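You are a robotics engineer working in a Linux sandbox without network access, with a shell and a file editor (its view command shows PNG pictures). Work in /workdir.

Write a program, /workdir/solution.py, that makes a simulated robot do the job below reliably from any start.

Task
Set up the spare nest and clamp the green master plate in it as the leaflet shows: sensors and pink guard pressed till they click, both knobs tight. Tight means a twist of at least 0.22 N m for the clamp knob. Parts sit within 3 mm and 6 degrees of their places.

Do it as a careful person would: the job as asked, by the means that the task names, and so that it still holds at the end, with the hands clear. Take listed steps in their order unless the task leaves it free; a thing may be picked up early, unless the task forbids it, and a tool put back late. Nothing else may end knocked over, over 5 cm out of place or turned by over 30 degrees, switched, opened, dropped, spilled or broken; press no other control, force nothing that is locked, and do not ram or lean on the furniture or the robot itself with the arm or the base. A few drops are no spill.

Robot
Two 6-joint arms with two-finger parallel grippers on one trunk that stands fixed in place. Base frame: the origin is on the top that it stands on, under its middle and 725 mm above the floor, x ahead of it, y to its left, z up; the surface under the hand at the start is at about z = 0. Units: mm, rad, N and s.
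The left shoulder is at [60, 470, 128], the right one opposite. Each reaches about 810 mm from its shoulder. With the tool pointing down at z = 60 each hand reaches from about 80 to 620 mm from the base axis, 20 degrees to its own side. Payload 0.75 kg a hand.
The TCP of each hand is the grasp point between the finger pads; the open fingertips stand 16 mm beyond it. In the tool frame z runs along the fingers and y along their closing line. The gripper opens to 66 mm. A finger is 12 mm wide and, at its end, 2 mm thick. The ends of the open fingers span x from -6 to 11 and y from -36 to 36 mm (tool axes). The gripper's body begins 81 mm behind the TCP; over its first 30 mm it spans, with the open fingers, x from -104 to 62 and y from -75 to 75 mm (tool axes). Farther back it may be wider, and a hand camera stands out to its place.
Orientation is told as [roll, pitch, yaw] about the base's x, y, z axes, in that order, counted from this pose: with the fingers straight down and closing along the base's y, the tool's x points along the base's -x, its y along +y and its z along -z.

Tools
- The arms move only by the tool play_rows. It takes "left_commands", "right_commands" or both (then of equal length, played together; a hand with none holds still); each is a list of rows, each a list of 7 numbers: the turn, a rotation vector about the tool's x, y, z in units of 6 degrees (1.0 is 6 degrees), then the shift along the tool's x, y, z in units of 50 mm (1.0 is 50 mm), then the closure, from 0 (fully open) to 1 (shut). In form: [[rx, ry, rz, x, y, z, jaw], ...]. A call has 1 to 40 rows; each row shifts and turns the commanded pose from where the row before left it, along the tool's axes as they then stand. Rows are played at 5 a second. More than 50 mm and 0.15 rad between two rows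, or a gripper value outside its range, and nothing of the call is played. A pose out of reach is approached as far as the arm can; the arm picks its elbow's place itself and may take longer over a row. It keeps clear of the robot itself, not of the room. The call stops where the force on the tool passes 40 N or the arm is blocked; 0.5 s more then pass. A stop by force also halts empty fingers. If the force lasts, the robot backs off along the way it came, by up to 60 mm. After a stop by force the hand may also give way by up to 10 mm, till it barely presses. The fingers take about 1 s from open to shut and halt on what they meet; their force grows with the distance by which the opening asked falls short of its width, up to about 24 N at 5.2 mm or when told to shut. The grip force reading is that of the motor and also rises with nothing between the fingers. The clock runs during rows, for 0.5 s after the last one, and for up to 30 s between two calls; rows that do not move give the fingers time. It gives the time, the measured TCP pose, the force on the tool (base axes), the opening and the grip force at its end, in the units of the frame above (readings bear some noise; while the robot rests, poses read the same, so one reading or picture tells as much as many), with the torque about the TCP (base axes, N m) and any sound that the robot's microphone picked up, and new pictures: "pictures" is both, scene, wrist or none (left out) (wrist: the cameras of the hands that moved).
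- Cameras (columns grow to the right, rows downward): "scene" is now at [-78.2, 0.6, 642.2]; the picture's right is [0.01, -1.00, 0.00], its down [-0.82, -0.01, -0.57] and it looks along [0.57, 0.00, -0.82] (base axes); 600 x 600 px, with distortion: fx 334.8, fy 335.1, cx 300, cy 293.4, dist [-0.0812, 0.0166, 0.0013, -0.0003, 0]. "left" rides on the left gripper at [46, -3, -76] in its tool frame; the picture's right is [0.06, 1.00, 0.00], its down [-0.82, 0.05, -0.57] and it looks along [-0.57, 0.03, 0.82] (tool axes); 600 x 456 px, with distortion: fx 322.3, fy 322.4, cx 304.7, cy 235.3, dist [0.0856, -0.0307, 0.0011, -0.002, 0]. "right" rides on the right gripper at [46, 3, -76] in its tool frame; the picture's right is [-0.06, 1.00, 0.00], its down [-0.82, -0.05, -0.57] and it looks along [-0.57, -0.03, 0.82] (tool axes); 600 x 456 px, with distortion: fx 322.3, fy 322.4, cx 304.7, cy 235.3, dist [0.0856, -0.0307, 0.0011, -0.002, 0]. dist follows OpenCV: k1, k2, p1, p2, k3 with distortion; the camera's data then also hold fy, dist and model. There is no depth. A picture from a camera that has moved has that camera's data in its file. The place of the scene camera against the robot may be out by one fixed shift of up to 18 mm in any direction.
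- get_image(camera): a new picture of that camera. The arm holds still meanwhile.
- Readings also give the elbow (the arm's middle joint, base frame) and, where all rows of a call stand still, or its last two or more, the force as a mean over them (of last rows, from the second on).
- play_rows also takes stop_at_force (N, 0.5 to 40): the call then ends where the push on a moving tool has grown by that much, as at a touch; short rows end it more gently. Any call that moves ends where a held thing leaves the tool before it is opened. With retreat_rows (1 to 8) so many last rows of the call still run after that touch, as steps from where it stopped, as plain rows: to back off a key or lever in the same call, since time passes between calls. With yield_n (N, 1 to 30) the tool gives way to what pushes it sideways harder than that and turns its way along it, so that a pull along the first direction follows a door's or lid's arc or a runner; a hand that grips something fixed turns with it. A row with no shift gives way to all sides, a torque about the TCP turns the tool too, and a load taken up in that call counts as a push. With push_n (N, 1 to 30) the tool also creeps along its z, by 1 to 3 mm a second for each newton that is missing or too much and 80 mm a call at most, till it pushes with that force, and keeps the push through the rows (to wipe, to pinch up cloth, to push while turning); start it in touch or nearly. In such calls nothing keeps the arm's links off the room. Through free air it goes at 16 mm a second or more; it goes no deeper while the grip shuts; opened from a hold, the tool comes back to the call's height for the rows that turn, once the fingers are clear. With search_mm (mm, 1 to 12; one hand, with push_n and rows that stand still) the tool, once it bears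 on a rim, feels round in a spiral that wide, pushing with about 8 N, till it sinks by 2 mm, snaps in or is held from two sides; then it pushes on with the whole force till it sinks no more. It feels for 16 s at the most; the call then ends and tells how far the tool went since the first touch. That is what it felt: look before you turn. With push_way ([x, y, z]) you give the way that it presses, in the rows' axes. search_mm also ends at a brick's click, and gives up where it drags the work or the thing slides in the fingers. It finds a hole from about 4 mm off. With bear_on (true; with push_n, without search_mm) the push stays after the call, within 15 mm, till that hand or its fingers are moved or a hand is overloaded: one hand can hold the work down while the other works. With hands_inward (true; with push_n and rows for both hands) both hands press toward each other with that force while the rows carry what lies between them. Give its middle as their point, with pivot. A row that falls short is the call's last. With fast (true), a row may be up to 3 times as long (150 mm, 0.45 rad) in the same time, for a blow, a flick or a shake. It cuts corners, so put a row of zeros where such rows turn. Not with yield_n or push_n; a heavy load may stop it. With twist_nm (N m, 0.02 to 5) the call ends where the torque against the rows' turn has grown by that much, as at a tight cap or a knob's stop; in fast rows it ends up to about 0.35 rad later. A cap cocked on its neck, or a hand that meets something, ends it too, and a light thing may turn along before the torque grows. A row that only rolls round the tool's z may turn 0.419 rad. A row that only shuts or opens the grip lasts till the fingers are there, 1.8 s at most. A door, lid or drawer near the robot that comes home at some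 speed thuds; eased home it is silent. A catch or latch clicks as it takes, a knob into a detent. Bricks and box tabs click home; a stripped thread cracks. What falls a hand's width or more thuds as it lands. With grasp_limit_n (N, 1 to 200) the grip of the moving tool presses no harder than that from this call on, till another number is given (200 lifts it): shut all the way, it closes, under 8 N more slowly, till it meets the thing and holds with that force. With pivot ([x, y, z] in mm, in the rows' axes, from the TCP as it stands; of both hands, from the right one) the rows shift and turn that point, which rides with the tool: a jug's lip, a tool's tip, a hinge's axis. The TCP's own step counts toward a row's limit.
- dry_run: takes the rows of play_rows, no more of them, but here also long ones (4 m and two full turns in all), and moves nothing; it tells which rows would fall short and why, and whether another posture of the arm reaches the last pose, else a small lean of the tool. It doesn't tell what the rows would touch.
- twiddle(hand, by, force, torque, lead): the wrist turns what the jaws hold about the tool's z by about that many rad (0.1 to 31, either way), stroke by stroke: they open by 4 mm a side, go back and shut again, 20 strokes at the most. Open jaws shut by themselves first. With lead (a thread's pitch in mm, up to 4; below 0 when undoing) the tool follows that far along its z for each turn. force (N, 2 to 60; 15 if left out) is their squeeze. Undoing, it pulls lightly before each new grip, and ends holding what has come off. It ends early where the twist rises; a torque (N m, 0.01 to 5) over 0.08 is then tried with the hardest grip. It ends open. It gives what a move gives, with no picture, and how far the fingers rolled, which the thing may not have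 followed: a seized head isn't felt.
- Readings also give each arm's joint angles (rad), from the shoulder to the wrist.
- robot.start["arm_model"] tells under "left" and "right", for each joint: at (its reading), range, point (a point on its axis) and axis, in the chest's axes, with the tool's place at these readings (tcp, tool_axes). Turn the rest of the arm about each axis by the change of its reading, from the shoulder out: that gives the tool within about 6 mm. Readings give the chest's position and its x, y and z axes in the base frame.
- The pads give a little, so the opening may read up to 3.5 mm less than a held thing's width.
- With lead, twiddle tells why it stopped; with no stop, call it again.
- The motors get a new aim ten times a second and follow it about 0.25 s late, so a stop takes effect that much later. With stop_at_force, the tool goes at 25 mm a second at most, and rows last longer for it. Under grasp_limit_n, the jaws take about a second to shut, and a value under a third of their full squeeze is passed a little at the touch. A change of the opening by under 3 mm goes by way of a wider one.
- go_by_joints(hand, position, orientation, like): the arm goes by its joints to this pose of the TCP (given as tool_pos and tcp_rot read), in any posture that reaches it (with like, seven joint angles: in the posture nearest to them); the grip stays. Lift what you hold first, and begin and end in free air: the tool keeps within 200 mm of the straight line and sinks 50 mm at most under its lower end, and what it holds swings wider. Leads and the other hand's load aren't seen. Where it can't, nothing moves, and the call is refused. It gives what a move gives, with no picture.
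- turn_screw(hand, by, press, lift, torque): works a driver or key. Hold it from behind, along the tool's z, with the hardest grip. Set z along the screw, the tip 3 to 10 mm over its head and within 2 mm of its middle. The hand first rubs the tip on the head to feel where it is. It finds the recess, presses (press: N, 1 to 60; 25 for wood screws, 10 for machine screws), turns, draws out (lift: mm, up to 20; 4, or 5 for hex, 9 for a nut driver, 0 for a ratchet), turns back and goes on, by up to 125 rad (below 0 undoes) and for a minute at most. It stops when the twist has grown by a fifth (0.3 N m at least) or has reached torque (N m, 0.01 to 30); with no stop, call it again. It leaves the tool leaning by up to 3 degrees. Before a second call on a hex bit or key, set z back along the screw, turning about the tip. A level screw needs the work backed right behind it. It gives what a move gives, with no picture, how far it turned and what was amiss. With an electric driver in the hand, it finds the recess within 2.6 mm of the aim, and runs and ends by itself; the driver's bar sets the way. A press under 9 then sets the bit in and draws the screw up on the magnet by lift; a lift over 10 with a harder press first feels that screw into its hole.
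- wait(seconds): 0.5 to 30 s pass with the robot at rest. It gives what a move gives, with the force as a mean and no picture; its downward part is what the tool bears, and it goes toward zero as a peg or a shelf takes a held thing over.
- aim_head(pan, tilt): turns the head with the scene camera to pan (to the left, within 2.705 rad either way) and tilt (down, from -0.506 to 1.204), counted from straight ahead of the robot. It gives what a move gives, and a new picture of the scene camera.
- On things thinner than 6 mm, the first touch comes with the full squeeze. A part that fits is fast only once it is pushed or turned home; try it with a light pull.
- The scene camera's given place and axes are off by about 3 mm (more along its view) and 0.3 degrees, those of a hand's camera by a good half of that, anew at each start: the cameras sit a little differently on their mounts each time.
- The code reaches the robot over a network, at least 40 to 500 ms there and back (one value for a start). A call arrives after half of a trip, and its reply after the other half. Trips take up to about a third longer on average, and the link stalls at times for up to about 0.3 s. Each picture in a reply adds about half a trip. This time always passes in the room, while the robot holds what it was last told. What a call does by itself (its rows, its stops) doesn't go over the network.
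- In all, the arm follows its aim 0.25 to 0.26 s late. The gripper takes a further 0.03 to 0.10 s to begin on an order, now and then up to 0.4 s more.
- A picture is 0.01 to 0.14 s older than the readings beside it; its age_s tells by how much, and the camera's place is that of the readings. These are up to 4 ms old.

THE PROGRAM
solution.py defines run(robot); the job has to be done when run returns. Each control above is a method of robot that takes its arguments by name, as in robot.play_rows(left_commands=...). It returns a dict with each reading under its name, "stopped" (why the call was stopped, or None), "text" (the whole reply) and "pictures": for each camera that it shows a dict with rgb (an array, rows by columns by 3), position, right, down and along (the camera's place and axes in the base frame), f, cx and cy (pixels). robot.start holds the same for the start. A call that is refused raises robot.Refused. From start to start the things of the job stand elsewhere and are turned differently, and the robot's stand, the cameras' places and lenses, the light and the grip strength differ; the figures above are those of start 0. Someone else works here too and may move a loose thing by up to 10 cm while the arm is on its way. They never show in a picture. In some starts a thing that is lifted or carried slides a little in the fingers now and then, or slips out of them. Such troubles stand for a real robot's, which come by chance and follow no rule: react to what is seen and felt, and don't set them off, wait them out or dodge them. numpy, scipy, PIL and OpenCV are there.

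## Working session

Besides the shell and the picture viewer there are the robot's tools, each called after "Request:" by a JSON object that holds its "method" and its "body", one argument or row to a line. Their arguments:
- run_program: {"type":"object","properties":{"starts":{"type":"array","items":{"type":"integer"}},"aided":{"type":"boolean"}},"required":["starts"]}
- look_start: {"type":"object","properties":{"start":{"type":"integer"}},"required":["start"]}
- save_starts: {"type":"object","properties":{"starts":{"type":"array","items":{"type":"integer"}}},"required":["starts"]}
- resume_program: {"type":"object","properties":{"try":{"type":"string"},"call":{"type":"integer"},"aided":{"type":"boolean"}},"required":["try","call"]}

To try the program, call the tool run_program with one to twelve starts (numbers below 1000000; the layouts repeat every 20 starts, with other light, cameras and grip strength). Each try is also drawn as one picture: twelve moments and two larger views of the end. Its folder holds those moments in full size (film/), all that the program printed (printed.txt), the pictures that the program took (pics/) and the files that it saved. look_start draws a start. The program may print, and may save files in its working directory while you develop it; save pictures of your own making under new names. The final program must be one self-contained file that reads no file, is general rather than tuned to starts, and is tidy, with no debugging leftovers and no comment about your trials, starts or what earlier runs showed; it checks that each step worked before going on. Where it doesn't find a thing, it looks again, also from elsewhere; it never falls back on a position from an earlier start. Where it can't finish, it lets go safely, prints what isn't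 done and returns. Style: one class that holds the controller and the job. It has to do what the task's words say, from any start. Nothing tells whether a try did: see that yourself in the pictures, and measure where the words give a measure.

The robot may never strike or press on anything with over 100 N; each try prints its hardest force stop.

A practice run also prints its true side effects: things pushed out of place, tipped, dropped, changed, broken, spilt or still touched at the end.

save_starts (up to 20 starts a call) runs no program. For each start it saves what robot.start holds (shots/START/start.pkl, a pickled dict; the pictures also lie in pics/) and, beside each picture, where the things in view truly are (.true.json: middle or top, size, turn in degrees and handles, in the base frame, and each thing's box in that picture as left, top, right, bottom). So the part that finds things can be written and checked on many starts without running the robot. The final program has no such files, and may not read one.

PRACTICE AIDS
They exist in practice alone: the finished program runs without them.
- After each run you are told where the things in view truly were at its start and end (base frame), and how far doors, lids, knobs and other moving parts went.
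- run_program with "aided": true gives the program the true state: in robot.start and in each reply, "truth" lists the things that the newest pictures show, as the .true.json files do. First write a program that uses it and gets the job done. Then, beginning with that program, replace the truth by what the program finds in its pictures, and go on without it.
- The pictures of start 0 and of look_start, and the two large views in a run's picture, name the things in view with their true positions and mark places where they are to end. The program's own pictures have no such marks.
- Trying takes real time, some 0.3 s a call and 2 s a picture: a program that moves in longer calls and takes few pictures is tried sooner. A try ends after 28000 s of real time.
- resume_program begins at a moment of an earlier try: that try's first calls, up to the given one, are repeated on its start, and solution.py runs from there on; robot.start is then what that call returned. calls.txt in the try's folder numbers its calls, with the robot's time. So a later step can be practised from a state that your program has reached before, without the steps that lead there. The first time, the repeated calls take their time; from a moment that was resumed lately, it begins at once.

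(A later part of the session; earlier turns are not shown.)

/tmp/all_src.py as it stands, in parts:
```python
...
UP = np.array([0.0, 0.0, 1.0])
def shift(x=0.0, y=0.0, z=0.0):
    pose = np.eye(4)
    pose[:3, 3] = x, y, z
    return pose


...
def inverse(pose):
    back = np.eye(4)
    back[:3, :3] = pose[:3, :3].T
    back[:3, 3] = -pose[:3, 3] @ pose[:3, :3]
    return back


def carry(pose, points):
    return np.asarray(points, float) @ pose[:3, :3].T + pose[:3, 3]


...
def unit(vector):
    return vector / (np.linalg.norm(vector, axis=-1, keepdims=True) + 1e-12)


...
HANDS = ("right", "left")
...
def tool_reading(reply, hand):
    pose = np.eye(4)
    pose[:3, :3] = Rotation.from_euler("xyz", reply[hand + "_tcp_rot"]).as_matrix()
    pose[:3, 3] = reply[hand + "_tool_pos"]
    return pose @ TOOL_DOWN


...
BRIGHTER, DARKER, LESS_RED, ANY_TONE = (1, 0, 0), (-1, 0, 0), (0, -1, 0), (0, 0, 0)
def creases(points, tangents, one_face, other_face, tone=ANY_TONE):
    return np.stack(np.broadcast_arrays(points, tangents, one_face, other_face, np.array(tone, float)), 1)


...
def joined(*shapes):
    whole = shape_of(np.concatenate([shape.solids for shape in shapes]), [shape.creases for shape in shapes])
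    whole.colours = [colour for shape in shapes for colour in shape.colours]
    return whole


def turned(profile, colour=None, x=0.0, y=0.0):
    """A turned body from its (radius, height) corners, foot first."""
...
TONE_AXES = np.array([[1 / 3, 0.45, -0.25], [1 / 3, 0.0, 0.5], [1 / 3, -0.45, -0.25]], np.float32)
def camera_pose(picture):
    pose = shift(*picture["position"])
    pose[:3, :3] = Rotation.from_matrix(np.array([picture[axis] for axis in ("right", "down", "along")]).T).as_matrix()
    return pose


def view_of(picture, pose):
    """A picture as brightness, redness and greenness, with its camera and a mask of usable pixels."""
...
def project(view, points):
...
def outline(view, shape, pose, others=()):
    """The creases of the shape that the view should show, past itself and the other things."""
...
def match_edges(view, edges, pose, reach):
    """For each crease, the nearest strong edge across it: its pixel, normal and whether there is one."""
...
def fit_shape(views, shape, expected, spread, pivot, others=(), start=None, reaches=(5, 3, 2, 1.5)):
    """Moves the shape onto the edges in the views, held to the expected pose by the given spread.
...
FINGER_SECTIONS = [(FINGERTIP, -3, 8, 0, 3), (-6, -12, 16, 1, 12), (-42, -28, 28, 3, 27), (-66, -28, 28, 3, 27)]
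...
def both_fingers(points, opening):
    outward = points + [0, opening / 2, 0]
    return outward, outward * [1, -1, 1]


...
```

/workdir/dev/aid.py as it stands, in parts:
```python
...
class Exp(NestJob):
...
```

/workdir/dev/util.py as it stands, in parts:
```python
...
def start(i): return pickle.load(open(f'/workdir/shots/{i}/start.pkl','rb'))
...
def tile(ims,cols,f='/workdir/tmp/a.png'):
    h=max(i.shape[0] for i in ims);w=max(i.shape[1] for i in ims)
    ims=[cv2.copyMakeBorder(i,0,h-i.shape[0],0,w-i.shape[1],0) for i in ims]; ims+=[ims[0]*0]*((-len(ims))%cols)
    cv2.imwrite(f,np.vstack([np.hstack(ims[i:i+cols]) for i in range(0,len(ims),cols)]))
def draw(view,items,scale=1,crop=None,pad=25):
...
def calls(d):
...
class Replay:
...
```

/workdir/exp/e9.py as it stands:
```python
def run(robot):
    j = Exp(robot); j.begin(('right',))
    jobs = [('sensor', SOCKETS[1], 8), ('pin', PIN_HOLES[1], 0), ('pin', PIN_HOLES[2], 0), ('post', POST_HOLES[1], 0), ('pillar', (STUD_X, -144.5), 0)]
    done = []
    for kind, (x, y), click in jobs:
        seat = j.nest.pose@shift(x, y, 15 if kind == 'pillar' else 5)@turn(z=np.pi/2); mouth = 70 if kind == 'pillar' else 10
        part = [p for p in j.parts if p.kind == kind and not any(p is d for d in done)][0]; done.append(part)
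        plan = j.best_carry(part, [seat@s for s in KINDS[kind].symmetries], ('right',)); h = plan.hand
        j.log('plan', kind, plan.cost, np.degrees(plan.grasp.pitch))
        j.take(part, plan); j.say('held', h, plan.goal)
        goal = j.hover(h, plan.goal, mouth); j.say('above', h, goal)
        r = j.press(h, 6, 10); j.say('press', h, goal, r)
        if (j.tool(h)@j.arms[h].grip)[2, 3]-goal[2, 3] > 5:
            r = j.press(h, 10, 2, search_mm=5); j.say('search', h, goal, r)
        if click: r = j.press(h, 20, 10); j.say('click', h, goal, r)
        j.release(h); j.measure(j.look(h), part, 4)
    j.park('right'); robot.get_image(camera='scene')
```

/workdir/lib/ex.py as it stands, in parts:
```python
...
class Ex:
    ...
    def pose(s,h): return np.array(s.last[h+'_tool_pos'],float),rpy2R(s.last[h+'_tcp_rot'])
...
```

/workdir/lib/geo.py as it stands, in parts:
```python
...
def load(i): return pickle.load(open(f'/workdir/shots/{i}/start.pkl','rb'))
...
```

```bash
cd /workdir && cat > tmp/grab.py <<'E'
exec(open('/workdir/dev/util.py').read()); exec(open('/workdir/dev/aid.py').read()); exec(open('/workdir/exp/e9.py').read())
os.makedirs('/tmp/dry',exist_ok=True); os.chdir('/tmp/dry')
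G=[]
def note(s,what,*a):
    if what in('measure','held','nest'):
        v=SimpleNamespace(**vars(a[0])); v.rgb=v.rgb.astype('u1'); v.tones=None; G.append((s.robot.n,what,a[1].kind,v,a[2].pose))
Exp.note=note
try: run(Replay('/workdir/runs/013_start0'))
except (Done,RuntimeError) as e: print(e)
pickle.dump(G,open('/workdir/tmp/views13.pkl','wb')); print(len(G))
E
python tmp/grab.py
cat > tmp/prof.py <<'E'
exec(open('/workdir/dev/util.py').read())
G=pickle.load(open('/workdir/tmp/views13.pkl','rb'))
for g in G: g[3].tones=g[3].rgb.astype('f4')@TONE_AXES
def tune(make,p,free,items,rounds=3):
    p=dict(p); poses=[it[2] for it in items]
    def score(p,keep=False):
        s=make(**p); tot=0
        for i,(v,spread,_) in enumerate(items):
            f=fit_shape([v],s,poses[i],spread,poses[i][:3,3]+poses[i][:3,2]*25,reaches=(5,3,2,1.5) if keep else (2,1.5))
            if keep: poses[i]=f.pose
            e=outline(v,s,f.pose); px,nn,ok=match_edges(v,e,f.pose,2); m=((project(v,carry(f.pose,e[:,0]))-px)*nn).sum(1)
            tot+=np.mean(ok*np.exp(-.5*(m/.5)**2))
        return tot/len(items)
    for r in range(rounds):
        score(p,True)
        for k in free:
            ds=np.array([-2,-1,0,1,2])*(.4,.25,.15)[r]; sc=[score({**p,k:p[k]+d}) for d in ds]; p[k]=round(p[k]+ds[np.argmax(sc)],2)
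        print(r,round(max(sc),3),{k:float(v) for k,v in p.items()},flush=True)
    score(p,True); s=make(**p)
    return [draw(v,[(s,q)],scale=150/r,crop=(carry(q,[0,0,s.bounds[1][2]/2]),r)) for (v,_,_),q in zip(items,poses) for r in [9500/np.linalg.norm(v.pose[:3,3]-carry(q,[0,0,30]))]]
def items(kind): return [(g[3],[3,3,3,.01,.01,.01] if g[1]=='measure' else [3,3,3,.03,.03,.03],g[4]) for g in G if g[2]==kind and g[0]!=104]
if __name__=='__main__':
    ims=tune(lambda r,f,zs,rt,zt,r2:turned([(4.5,0),(4.5,10),(13.5,10),(13.5,f),(r,f),(r,zs),(rt,zs),(rt,zt),(r2,58.5)]),dict(r=7.5,f=13,zs=50,rt=4.5,zt=53,r2=2),['r','zs','rt','zt','r2','f'],items('pin'))[:6]
    ims+=tune(lambda r,zb,c,rb,z0:joined(turned([(5,0),(5,z0),(rb,z0),(rb,zb)]),turned([(r,zb),(r,45-c),(r-c,45)])),dict(r=9,zb=15,c=.8,rb=9,z0=10),['r','zb','c','rb','z0'],items('sensor'))
    ims+=tune(lambda r0,z0,rs,zb,zc,rt:turned([(r0,0),(rs,z0),(rs,zb),(8,zb),(8,zc),(rt,71)]),dict(r0=2,z0=2,rs=3.4,zb=10,zc=55,rt=3.5),['zc','rt','zb','rs','r0','z0'],items('post'))
    tile(ims,5)
E
time python tmp/prof.py
```

```text
the right arm was stopped: stopped in row 10 (right hand): the held thing left the tool; the commanded pose is now the measured one
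27
0 0.599 {'r': 7.5, 'f': 12.6, 'zs': 50.0, 'rt': 4.5, 'zt': 53.8, 'r2': 2.0}
1 0.603 {'r': 7.5, 'f': 12.85, 'zs': 50.0, 'rt': 4.5, 'zt': 53.8, 'r2': 2.0}
2 0.611 {'r': 7.5, 'f': 12.85, 'zs': 49.85, 'rt': 4.35, 'zt': 53.95, 'r2': 1.85}
0 0.613 {'r': 9.0, 'zb': 15.4, 'c': 0.4, 'rb': 9.0, 'z0': 9.2}
1 0.62 {'r': 9.0, 'zb': 15.4, 'c': 0.4, 'rb': 9.0, 'z0': 9.2}
2 0.633 {'r': 9.0, 'zb': 15.55, 'c': 0.4, 'rb': 9.0, 'z0': 9.2}
0 0.734 {'r0': 2.8, 'z0': 2.0, 'rs': 3.8, 'zb': 10.8, 'zc': 55.8, 'rt': 3.1}
1 0.785 {'r0': 2.8, 'z0': 1.75, 'rs': 3.8, 'zb': 11.3, 'zc': 56.3, 'rt': 3.1}
2 0.804 {'r0': 2.8, 'z0': 1.75, 'rs': 3.8, 'zb': 11.6, 'zc': 56.6, 'rt': 2.95}
real	1m1.441s
user	1m0.819s
sys	0m0.352s
```

View /workdir/tmp/a.png

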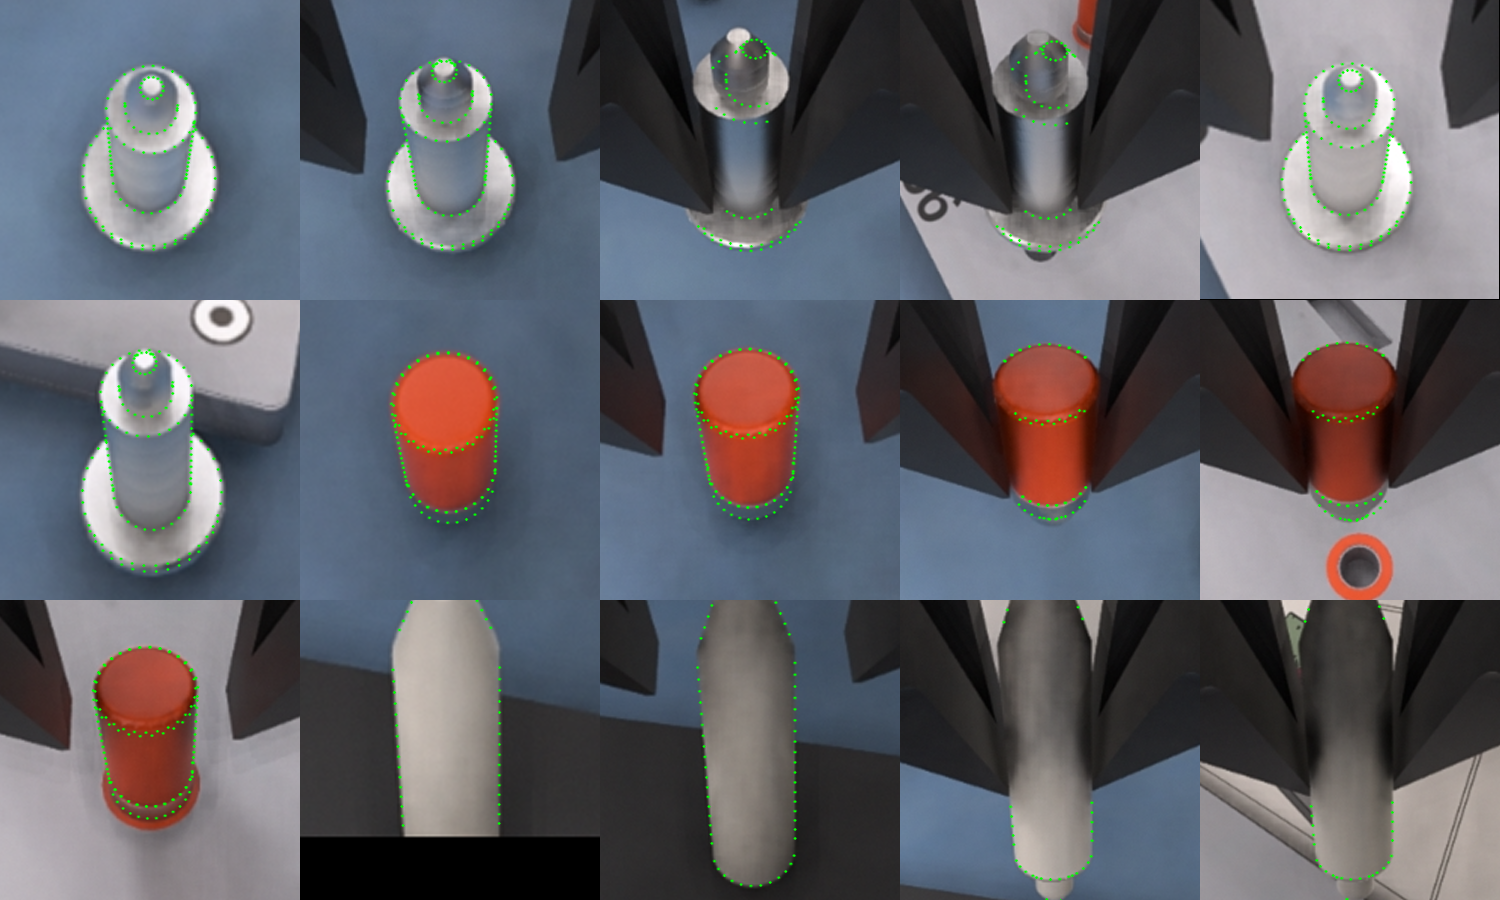

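```bash
cd /workdir && cat > tmp/fing.py <<'E'
exec(open('/workdir/dev/util.py').read())
L=calls('runs/013_start0'); ims=[]
st=L[0][2]; mount=inverse(tool_reading(st,'right'))@camera_pose(st['pictures']['right']); print(mount)
for n in (7,20,104,94):
    p=dict(L[n][2]['pictures']['right']); p['rgb']=cv2.imread(p['file'])[...,::-1]
    w=[o for _,_,o in L[:n] if 'right_grip_width' in o][-1]['right_grip_width']; print(w)
    v=view_of(p,mount); im=(255*(p['rgb'][...,::-1]/255.)**.55).astype('u1'); im=cv2.resize(im,None,fx=1.5,fy=1.5)
    for f in both_fingers(np.array([[x,y,z] for z,x0,x1,y0,y1 in FINGER_SECTIONS for x in(x0,x1) for y in (y0,y1)],float),w):
        for u in project(v,f): cv2.circle(im,tuple(np.round(u*1.5).astype(int)),2,(0,255,0),-1)
    ims.append(np.ascontiguousarray(im[::-1,::-1])[:520])
tile(ims,2)
E
python tmp/fing.py
```

```text
[[ -0.06  -0.82  -0.57  45.44]
 [  1.    -0.05  -0.03   2.78]
 [ -0.    -0.57   0.82 -76.19]
 [  0.     0.     0.     1.  ]]
66.0
34.1
26.6
14.6
```

View /workdir/tmp/a.png

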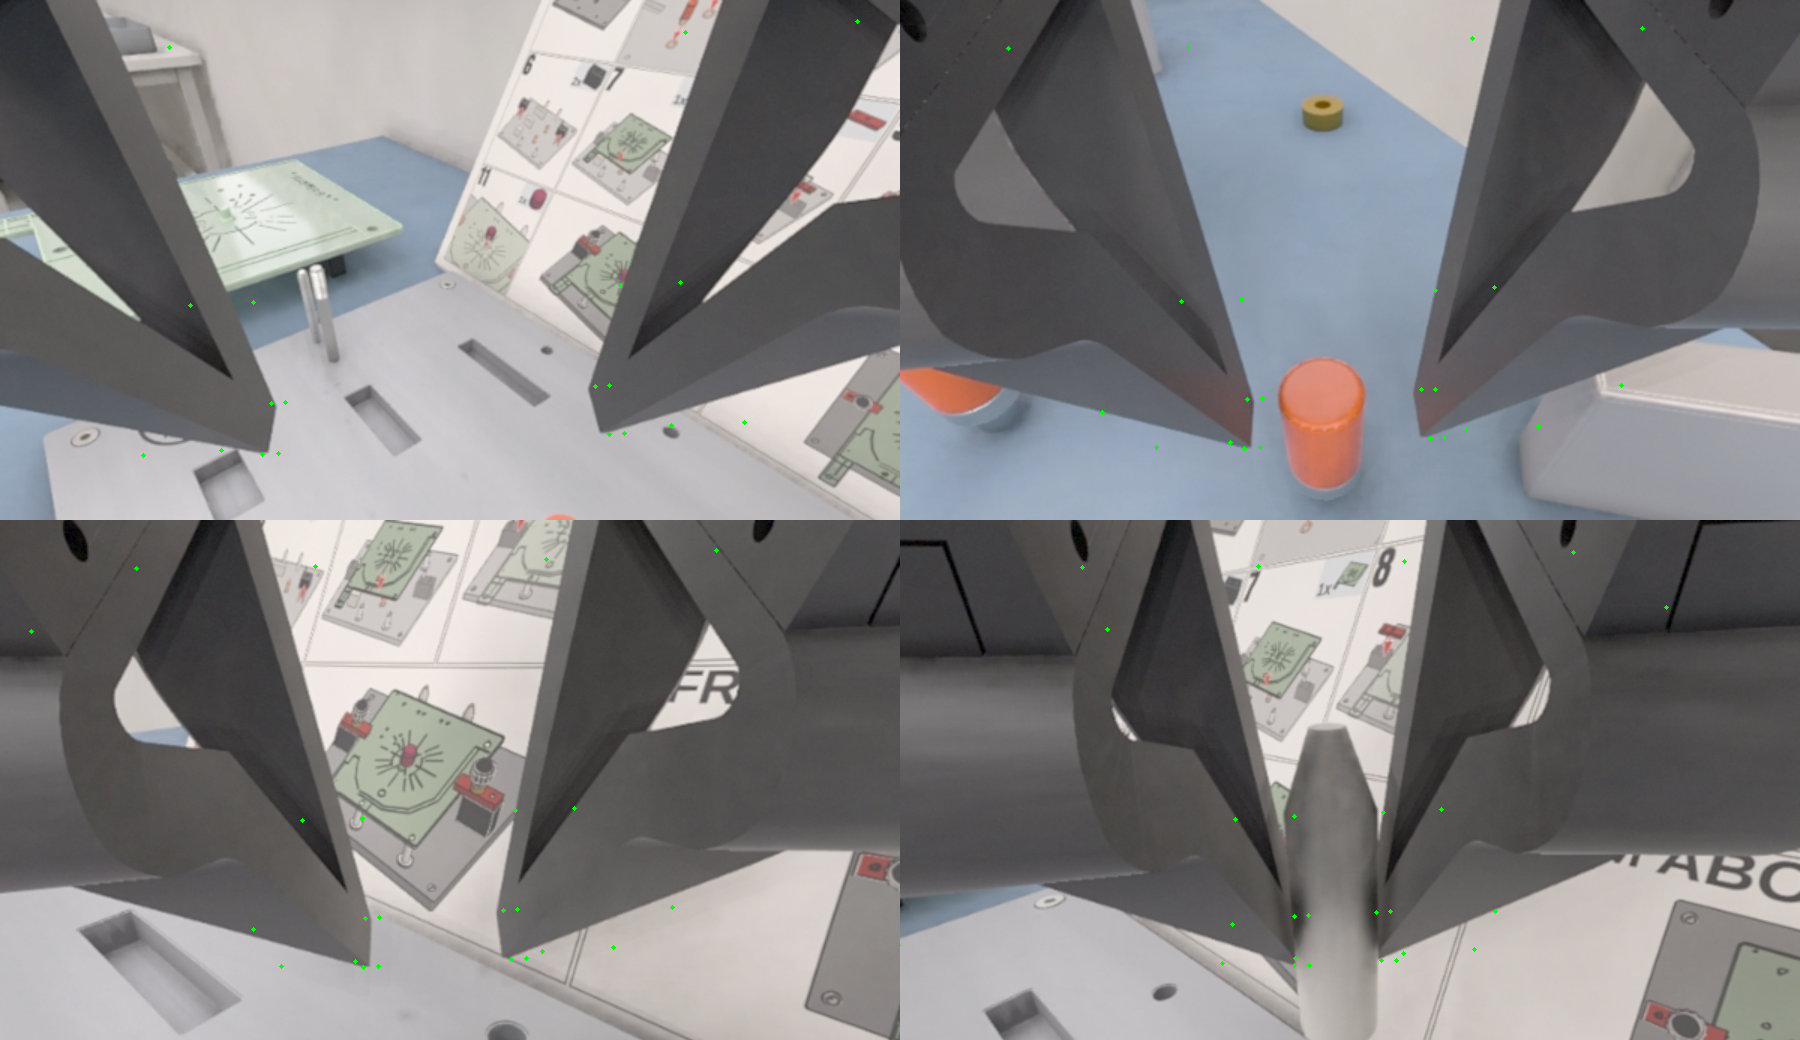

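```bash
cd /workdir && cat > tmp/fing2.py <<'E'
exec(open('/workdir/dev/util.py').read())
V=[]
for i in range(20):
    st=start(i)
    for h in HANDS: V.append([view_of(st['pictures'][h],inverse(tool_reading(st,h))@camera_pose(st['pictures'][h])),st[h+'_grip_width'],len(V),h])
L=calls('runs/013_start0'); st=L[0][2]; mount=inverse(tool_reading(st,'right'))@camera_pose(st['pictures']['right'])
for n in (7,9,20,42,104,108,38):
    p=dict(L[n][2]['pictures']['right']); p['rgb']=cv2.imread(p['file'])[...,::-1]
    V.append([view_of(p,mount),[o for _,_,o in L[:n] if 'right_grip_width' in o][-1]['right_grip_width'],40,'r'])
def edges(p,w):
    x1,x2,z1,y0,x3,y2,x4,y4=p; out=[]
    for s in(1,-1):
        P=np.array([[x3,y0,-25],[x1,y0,z1],[x2,y0,z1],[x2,y2,z1],[x4,y4,-15]])+[0,w/2,0]; P=P*[1,s,1]
        for (a,b),n in zip([(0,1),(1,2),(3,4)],(14,8,14)):
            A,B=(P[a],P[b]) if s==SG else (P[b],P[a]); t=(np.arange(n)[:,None]+1.)/(n+1); out.append(creases(A+t*(B-A),unit(B-A),UP,UP,BRIGHTER))
    return np.concatenate(out)
for SG in (1,-1):
    p=np.array([-3,8,16.5,0,-16,2,20,16.]); print(SG,np.mean([match_edges(v,edges(p,w),np.eye(4),6)[2].mean() for v,w,_,_ in V]))
SG=int(sys.argv[1]); t=np.zeros((41,3))
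for reach in (14,10,7,5,3,2,2):
    M=[match_edges(v,edges(p,w),shift(*t[k]),reach) for v,w,k,_ in V]
    def res(x):
        p,t=x[:8],x[8:].reshape(-1,3)
        return np.concatenate([((project(v,edges(p,w)[:,0]+t[k])-m[0])*m[1]).sum(1)*m[2] for (v,w,k,_),m in zip(V,M)]+[t.ravel()/3,t[:40].mean(0)*100,[(p[6]-20)/3]])
    from scipy.sparse import lil_matrix
    S=lil_matrix((len(res(np.r_[p,t.ravel()])),8+123)); S[:,:8]=1; S[72*len(V):,:]=1
    for i,(_,_,k,_) in enumerate(V): S[72*i:72*i+72,8+3*k:11+3*k]=1
    x=least_squares(res,np.r_[p,t.ravel()],loss='cauchy',f_scale=reach/4,max_nfev=5).x; p,t=x[:8],x[8:].reshape(-1,3); r=res(x)[:72*len(V)]
    print(reach,p,'in',np.mean((abs(r)<.6)&(r!=0)),'sd',t[:40].std(0),t[40],flush=True)
print(t[0:40:2].mean(0),t[1:40:2].mean(0)); print(t[:8]); print([round(np.mean((abs(a)<.6)&(a!=0)),2) for a in r.reshape(-1,72)])
E
timeout 500 python tmp/fing2.py 1 | sed 's/np.float64//g'
```

```text
1 0.20419621749408987
-1 0.572695035460993
14 [ -2.11   7.83  16.66  -1.25 -12.86   2.48  18.93  15.73] in 0.037529550827423167 sd [1.15 0.94 1.46] [-0.7  -0.99  3.91]
10 [ -1.96   7.53  16.34  -1.91 -10.84   3.28  18.82  14.85] in 0.05614657210401891 sd [1.38 1.11 2.38] [-1.15 -1.21  6.52]
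7 [-1.87  7.19 15.5  -2.18 -9.81  5.13 19.19 12.79] in 0.07505910165484633 sd [1.36 1.19 2.75] [-1.66 -0.9   8.97]
5 [-1.87  7.29 14.82 -2.43 -9.12  5.31 19.23 12.61] in 0.08569739952718676 sd [1.36 1.2  2.65] [-1.75 -0.38  9.87]
3 [-2.    7.37 14.47 -2.42 -8.92  5.47 19.29 12.24] in 0.10076832151300237 sd [1.46 1.18 2.64] [-2.29 -0.33 10.42]
2 [-1.99  7.3  14.45 -2.45 -8.81  5.48 19.34 12.22] in 0.09397163120567376 sd [1.46 1.17 2.64] [-2.29 -0.28 10.51]
2 [-2.    7.29 14.41 -2.46 -8.77  5.49 19.32 12.19] in 0.0975177304964539 sd [1.47 1.18 2.64] [-2.28 -0.21 10.6 ]
[-0.39  0.06  0.41] [ 0.39 -0.06 -0.41]
[[-0.68  1.99  1.92]
 [-0.69 -1.06 -2.99]
 [ 0.3  -1.77  3.36]
 [-1.48  0.27  1.44]
 [ 2.38  0.76 -0.95]
 [ 2.86 -1.09 -5.03]
 [ 0.42 -1.87  1.9 ]
 [ 1.64 -0.64  0.52]]
[(0.01), (0.07), (0.04), (0.08), (0.14), (0.1), (0.11), (0.1), (0.08), (0.17), (0.06), (0.08), (0.08), (0.06), (0.08), (0.22), (0.07), (0.08), (0.11), (0.08), (0.12), (0.17), (0.07), (0.07), (0.28), (0.07), (0.06), (0.17), (0.08), (0.18), (0.08), (0.1), (0.15), (0.24), (0.14), (0.12), (0.07), (0.12), (0.11), (0.14), (0.06), (0.03), (0.01), (0.01), (0.06), (0.0), (0.04)]
```

```bash
cd /workdir && timeout 500 python tmp/fing2.py -1 | sed 's/np.float64//g'
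```

```text
1 0.20419621749408987
-1 0.572695035460993
14 [-3.49  5.56 19.32  1.25 -9.89  2.   18.27 15.87] in 0.18085106382978725 sd [0.88 1.21 0.95] [-1.3   1.27  1.71]
10 [ -3.36   6.31  19.54   1.09 -10.5    2.05  16.3   15.68] in 0.3516548463356974 sd [1.09 1.17 1.08] [-0.66  1.72  0.8 ]
7 [ -3.35   7.26  19.35   0.96 -10.76   2.1   14.5   15.31] in 0.675531914893617 sd [1.29 1.17 1.53] [-0.45  1.76 -0.09]
5 [ -3.34   7.07  19.2    0.93 -10.75   2.03  14.37  15.28] in 0.7878250591016549 sd [1.29 1.17 1.55] [-0.33  1.77 -0.04]
3 [ -2.96   7.43  18.56   0.72 -10.31   1.67  14.44  15.12] in 0.8557919621749409 sd [1.32 1.17 1.65] [-0.37  1.78 -0.  ]
2 [-2.51  7.75 17.68  0.42 -9.73  1.49 14.48 14.99] in 0.8578605200945626 sd [1.33 1.17 1.67] [-0.37  1.79  0.02]
2 [-2.45  7.79 17.56  0.38 -9.65  1.5  14.48 14.99] in 0.8684988179669031 sd [1.33 1.17 1.67] [-0.37  1.78  0.03]
[-0.27  0.09  0.11] [ 0.27  0.34 -0.11]
[[-0.38  1.77  0.02]
 [ 0.28  0.06  1.09]
 [ 0.9   0.61 -0.58]
 [ 1.3  -0.49 -0.17]
 [ 2.76 -0.02 -0.15]
 [ 0.69 -1.27 -1.22]
 [-0.17  0.35 -0.82]
 [ 2.71 -1.25  0.33]]
[(0.99), (0.99), (0.97), (0.88), (0.9), (0.75), (0.96), (1.0), (0.93), (0.93), (0.93), (0.9), (0.96), (0.92), (0.96), (0.67), (0.9), (0.97), (0.94), (0.93), (0.68), (1.0), (0.97), (0.96), (0.81), (0.78), (1.0), (0.92), (0.89), (0.93), (0.97), (0.85), (0.85), (0.89), (0.76), (0.99), (0.83), (0.94), (0.86), (0.83), (0.97), (1.0), (0.5), (0.53), (0.56), (0.64), (0.54)]
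```

```bash
cd /workdir && sed -i 's/p=np.array(\[-3,8,16.5,0,-16,2,20,16.\])/p=np.array([-1.9,8.2,16.5,0,-9,1.1,14.5,15.])/; s/for reach in (14,10,7,5,3,2,2)/for reach in (10,7,5,4,3,3,3,2,2,2)/; s/f_scale=reach\/4,max_nfev=5/f_scale=reach\/2,max_nfev=6/' tmp/fing2.py && timeout 550 python tmp/fing2.py -1 | sed 's/np.float64//g' | tail -14
```

```text
3 [-2.54  7.88 17.76  0.45 -9.76  0.97 14.53 14.82] in 0.8747044917257684 sd [1.35 1.19 1.76] [-0.37  1.77  0.07]
2 [-2.23  8.   17.15  0.24 -9.37  1.23 14.51 14.86] in 0.8823877068557919 sd [1.35 1.18 1.75] [-0.37  1.78  0.05]
2 [-2.17  7.98 17.05  0.2  -9.29  1.42 14.51 14.88] in 0.8850472813238771 sd [1.35 1.18 1.75] [-0.37  1.78  0.04]
2 [-2.16  7.98 17.03  0.2  -9.28  1.44 14.5  14.92] in 0.8885933806146572 sd [1.35 1.18 1.75] [-0.37  1.78  0.03]
[-0.28  0.11  0.16] [ 0.28  0.34 -0.16]
[[-0.4   1.78  0.07]
 [ 0.28  0.06  1.12]
 [ 0.88  0.63 -0.56]
 [ 1.26 -0.49 -0.04]
 [ 2.75 -0.02 -0.09]
 [ 0.68 -1.28 -1.2 ]
 [-0.19  0.38 -0.77]
 [ 2.69 -1.26  0.36]]
[(1.0), (1.0), (0.97), (0.89), (0.92), (0.76), (0.97), (1.0), (0.93), (0.92), (0.94), (0.93), (0.96), (0.94), (0.97), (0.76), (0.93), (0.99), (0.93), (0.93), (0.67), (1.0), (0.99), (0.96), (0.85), (0.85), (1.0), (0.92), (0.92), (0.94), (1.0), (0.88), (0.79), (0.96), (0.76), (0.99), (0.82), (0.94), (0.86), (0.88), (0.99), (1.0), (0.65), (0.56), (0.67), (0.64), (0.65)]
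```

```bash
cd /workdir && cat tmp/elev.py | head -40; ls tmp/*.pkl
```

```text
exec(open('dev/util.py').read())
from vis import *
V,x=pickle.load(open('tmp/V2.pkl','rb'))
def elev(v,c,z0,z1,hw=16,S=8):
    d=np.array(c)-v.t[:2]; d/=np.linalg.norm(d); s=np.array([d[1],-d[0],0])
    zz,uu=np.meshgrid(np.arange(z1,z0,-1/S),np.arange(-hw,hw,1/S),indexing='ij')
    X=np.r_[c,0]+uu[...,None]*s+zz[...,None]*UP
    uv=v.proj(X).astype('f4'); im=cv2.remap(np.ascontiguousarray(v.rgb[...,::-1]),uv,None,cv2.INTER_CUBIC)
    for z in range(int(z0//5*5+5),int(z1),5):
        r=int((z1-z)*S); cv2.line(im,(0,r),(10,r),(0,255,255)); cv2.putText(im,str(z),(12,r+4),0,.4,(0,255,255))
    for u in range(-15,16,5): cv2.line(im,(int((u+hw)*S),0),(int((u+hw)*S),10),(0,255,255))
    el=np.degrees(np.arctan2(v.t[2]-z1,np.linalg.norm(np.array(c)-v.t[:2]))); cv2.putText(im,'el%d'%el,(150,30),0,.5,(0,255,255))
    return im
if __name__=='__main__':
    ims=[elev(V[i],(421,-87),5,105) for i in (3,4,6)]+[elev(V[i],(421,-112),5,105) for i in (3,4)]+[elev(V[i],(422,177),5,105) for i in (12,13)]+[elev(V[i],(422,202),5,105) for i in (13,)]
    tile(ims,8)
tmp/V.pkl
tmp/V2.pkl
tmp/log.pkl
tmp/rec.pkl
tmp/views13.pkl
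```

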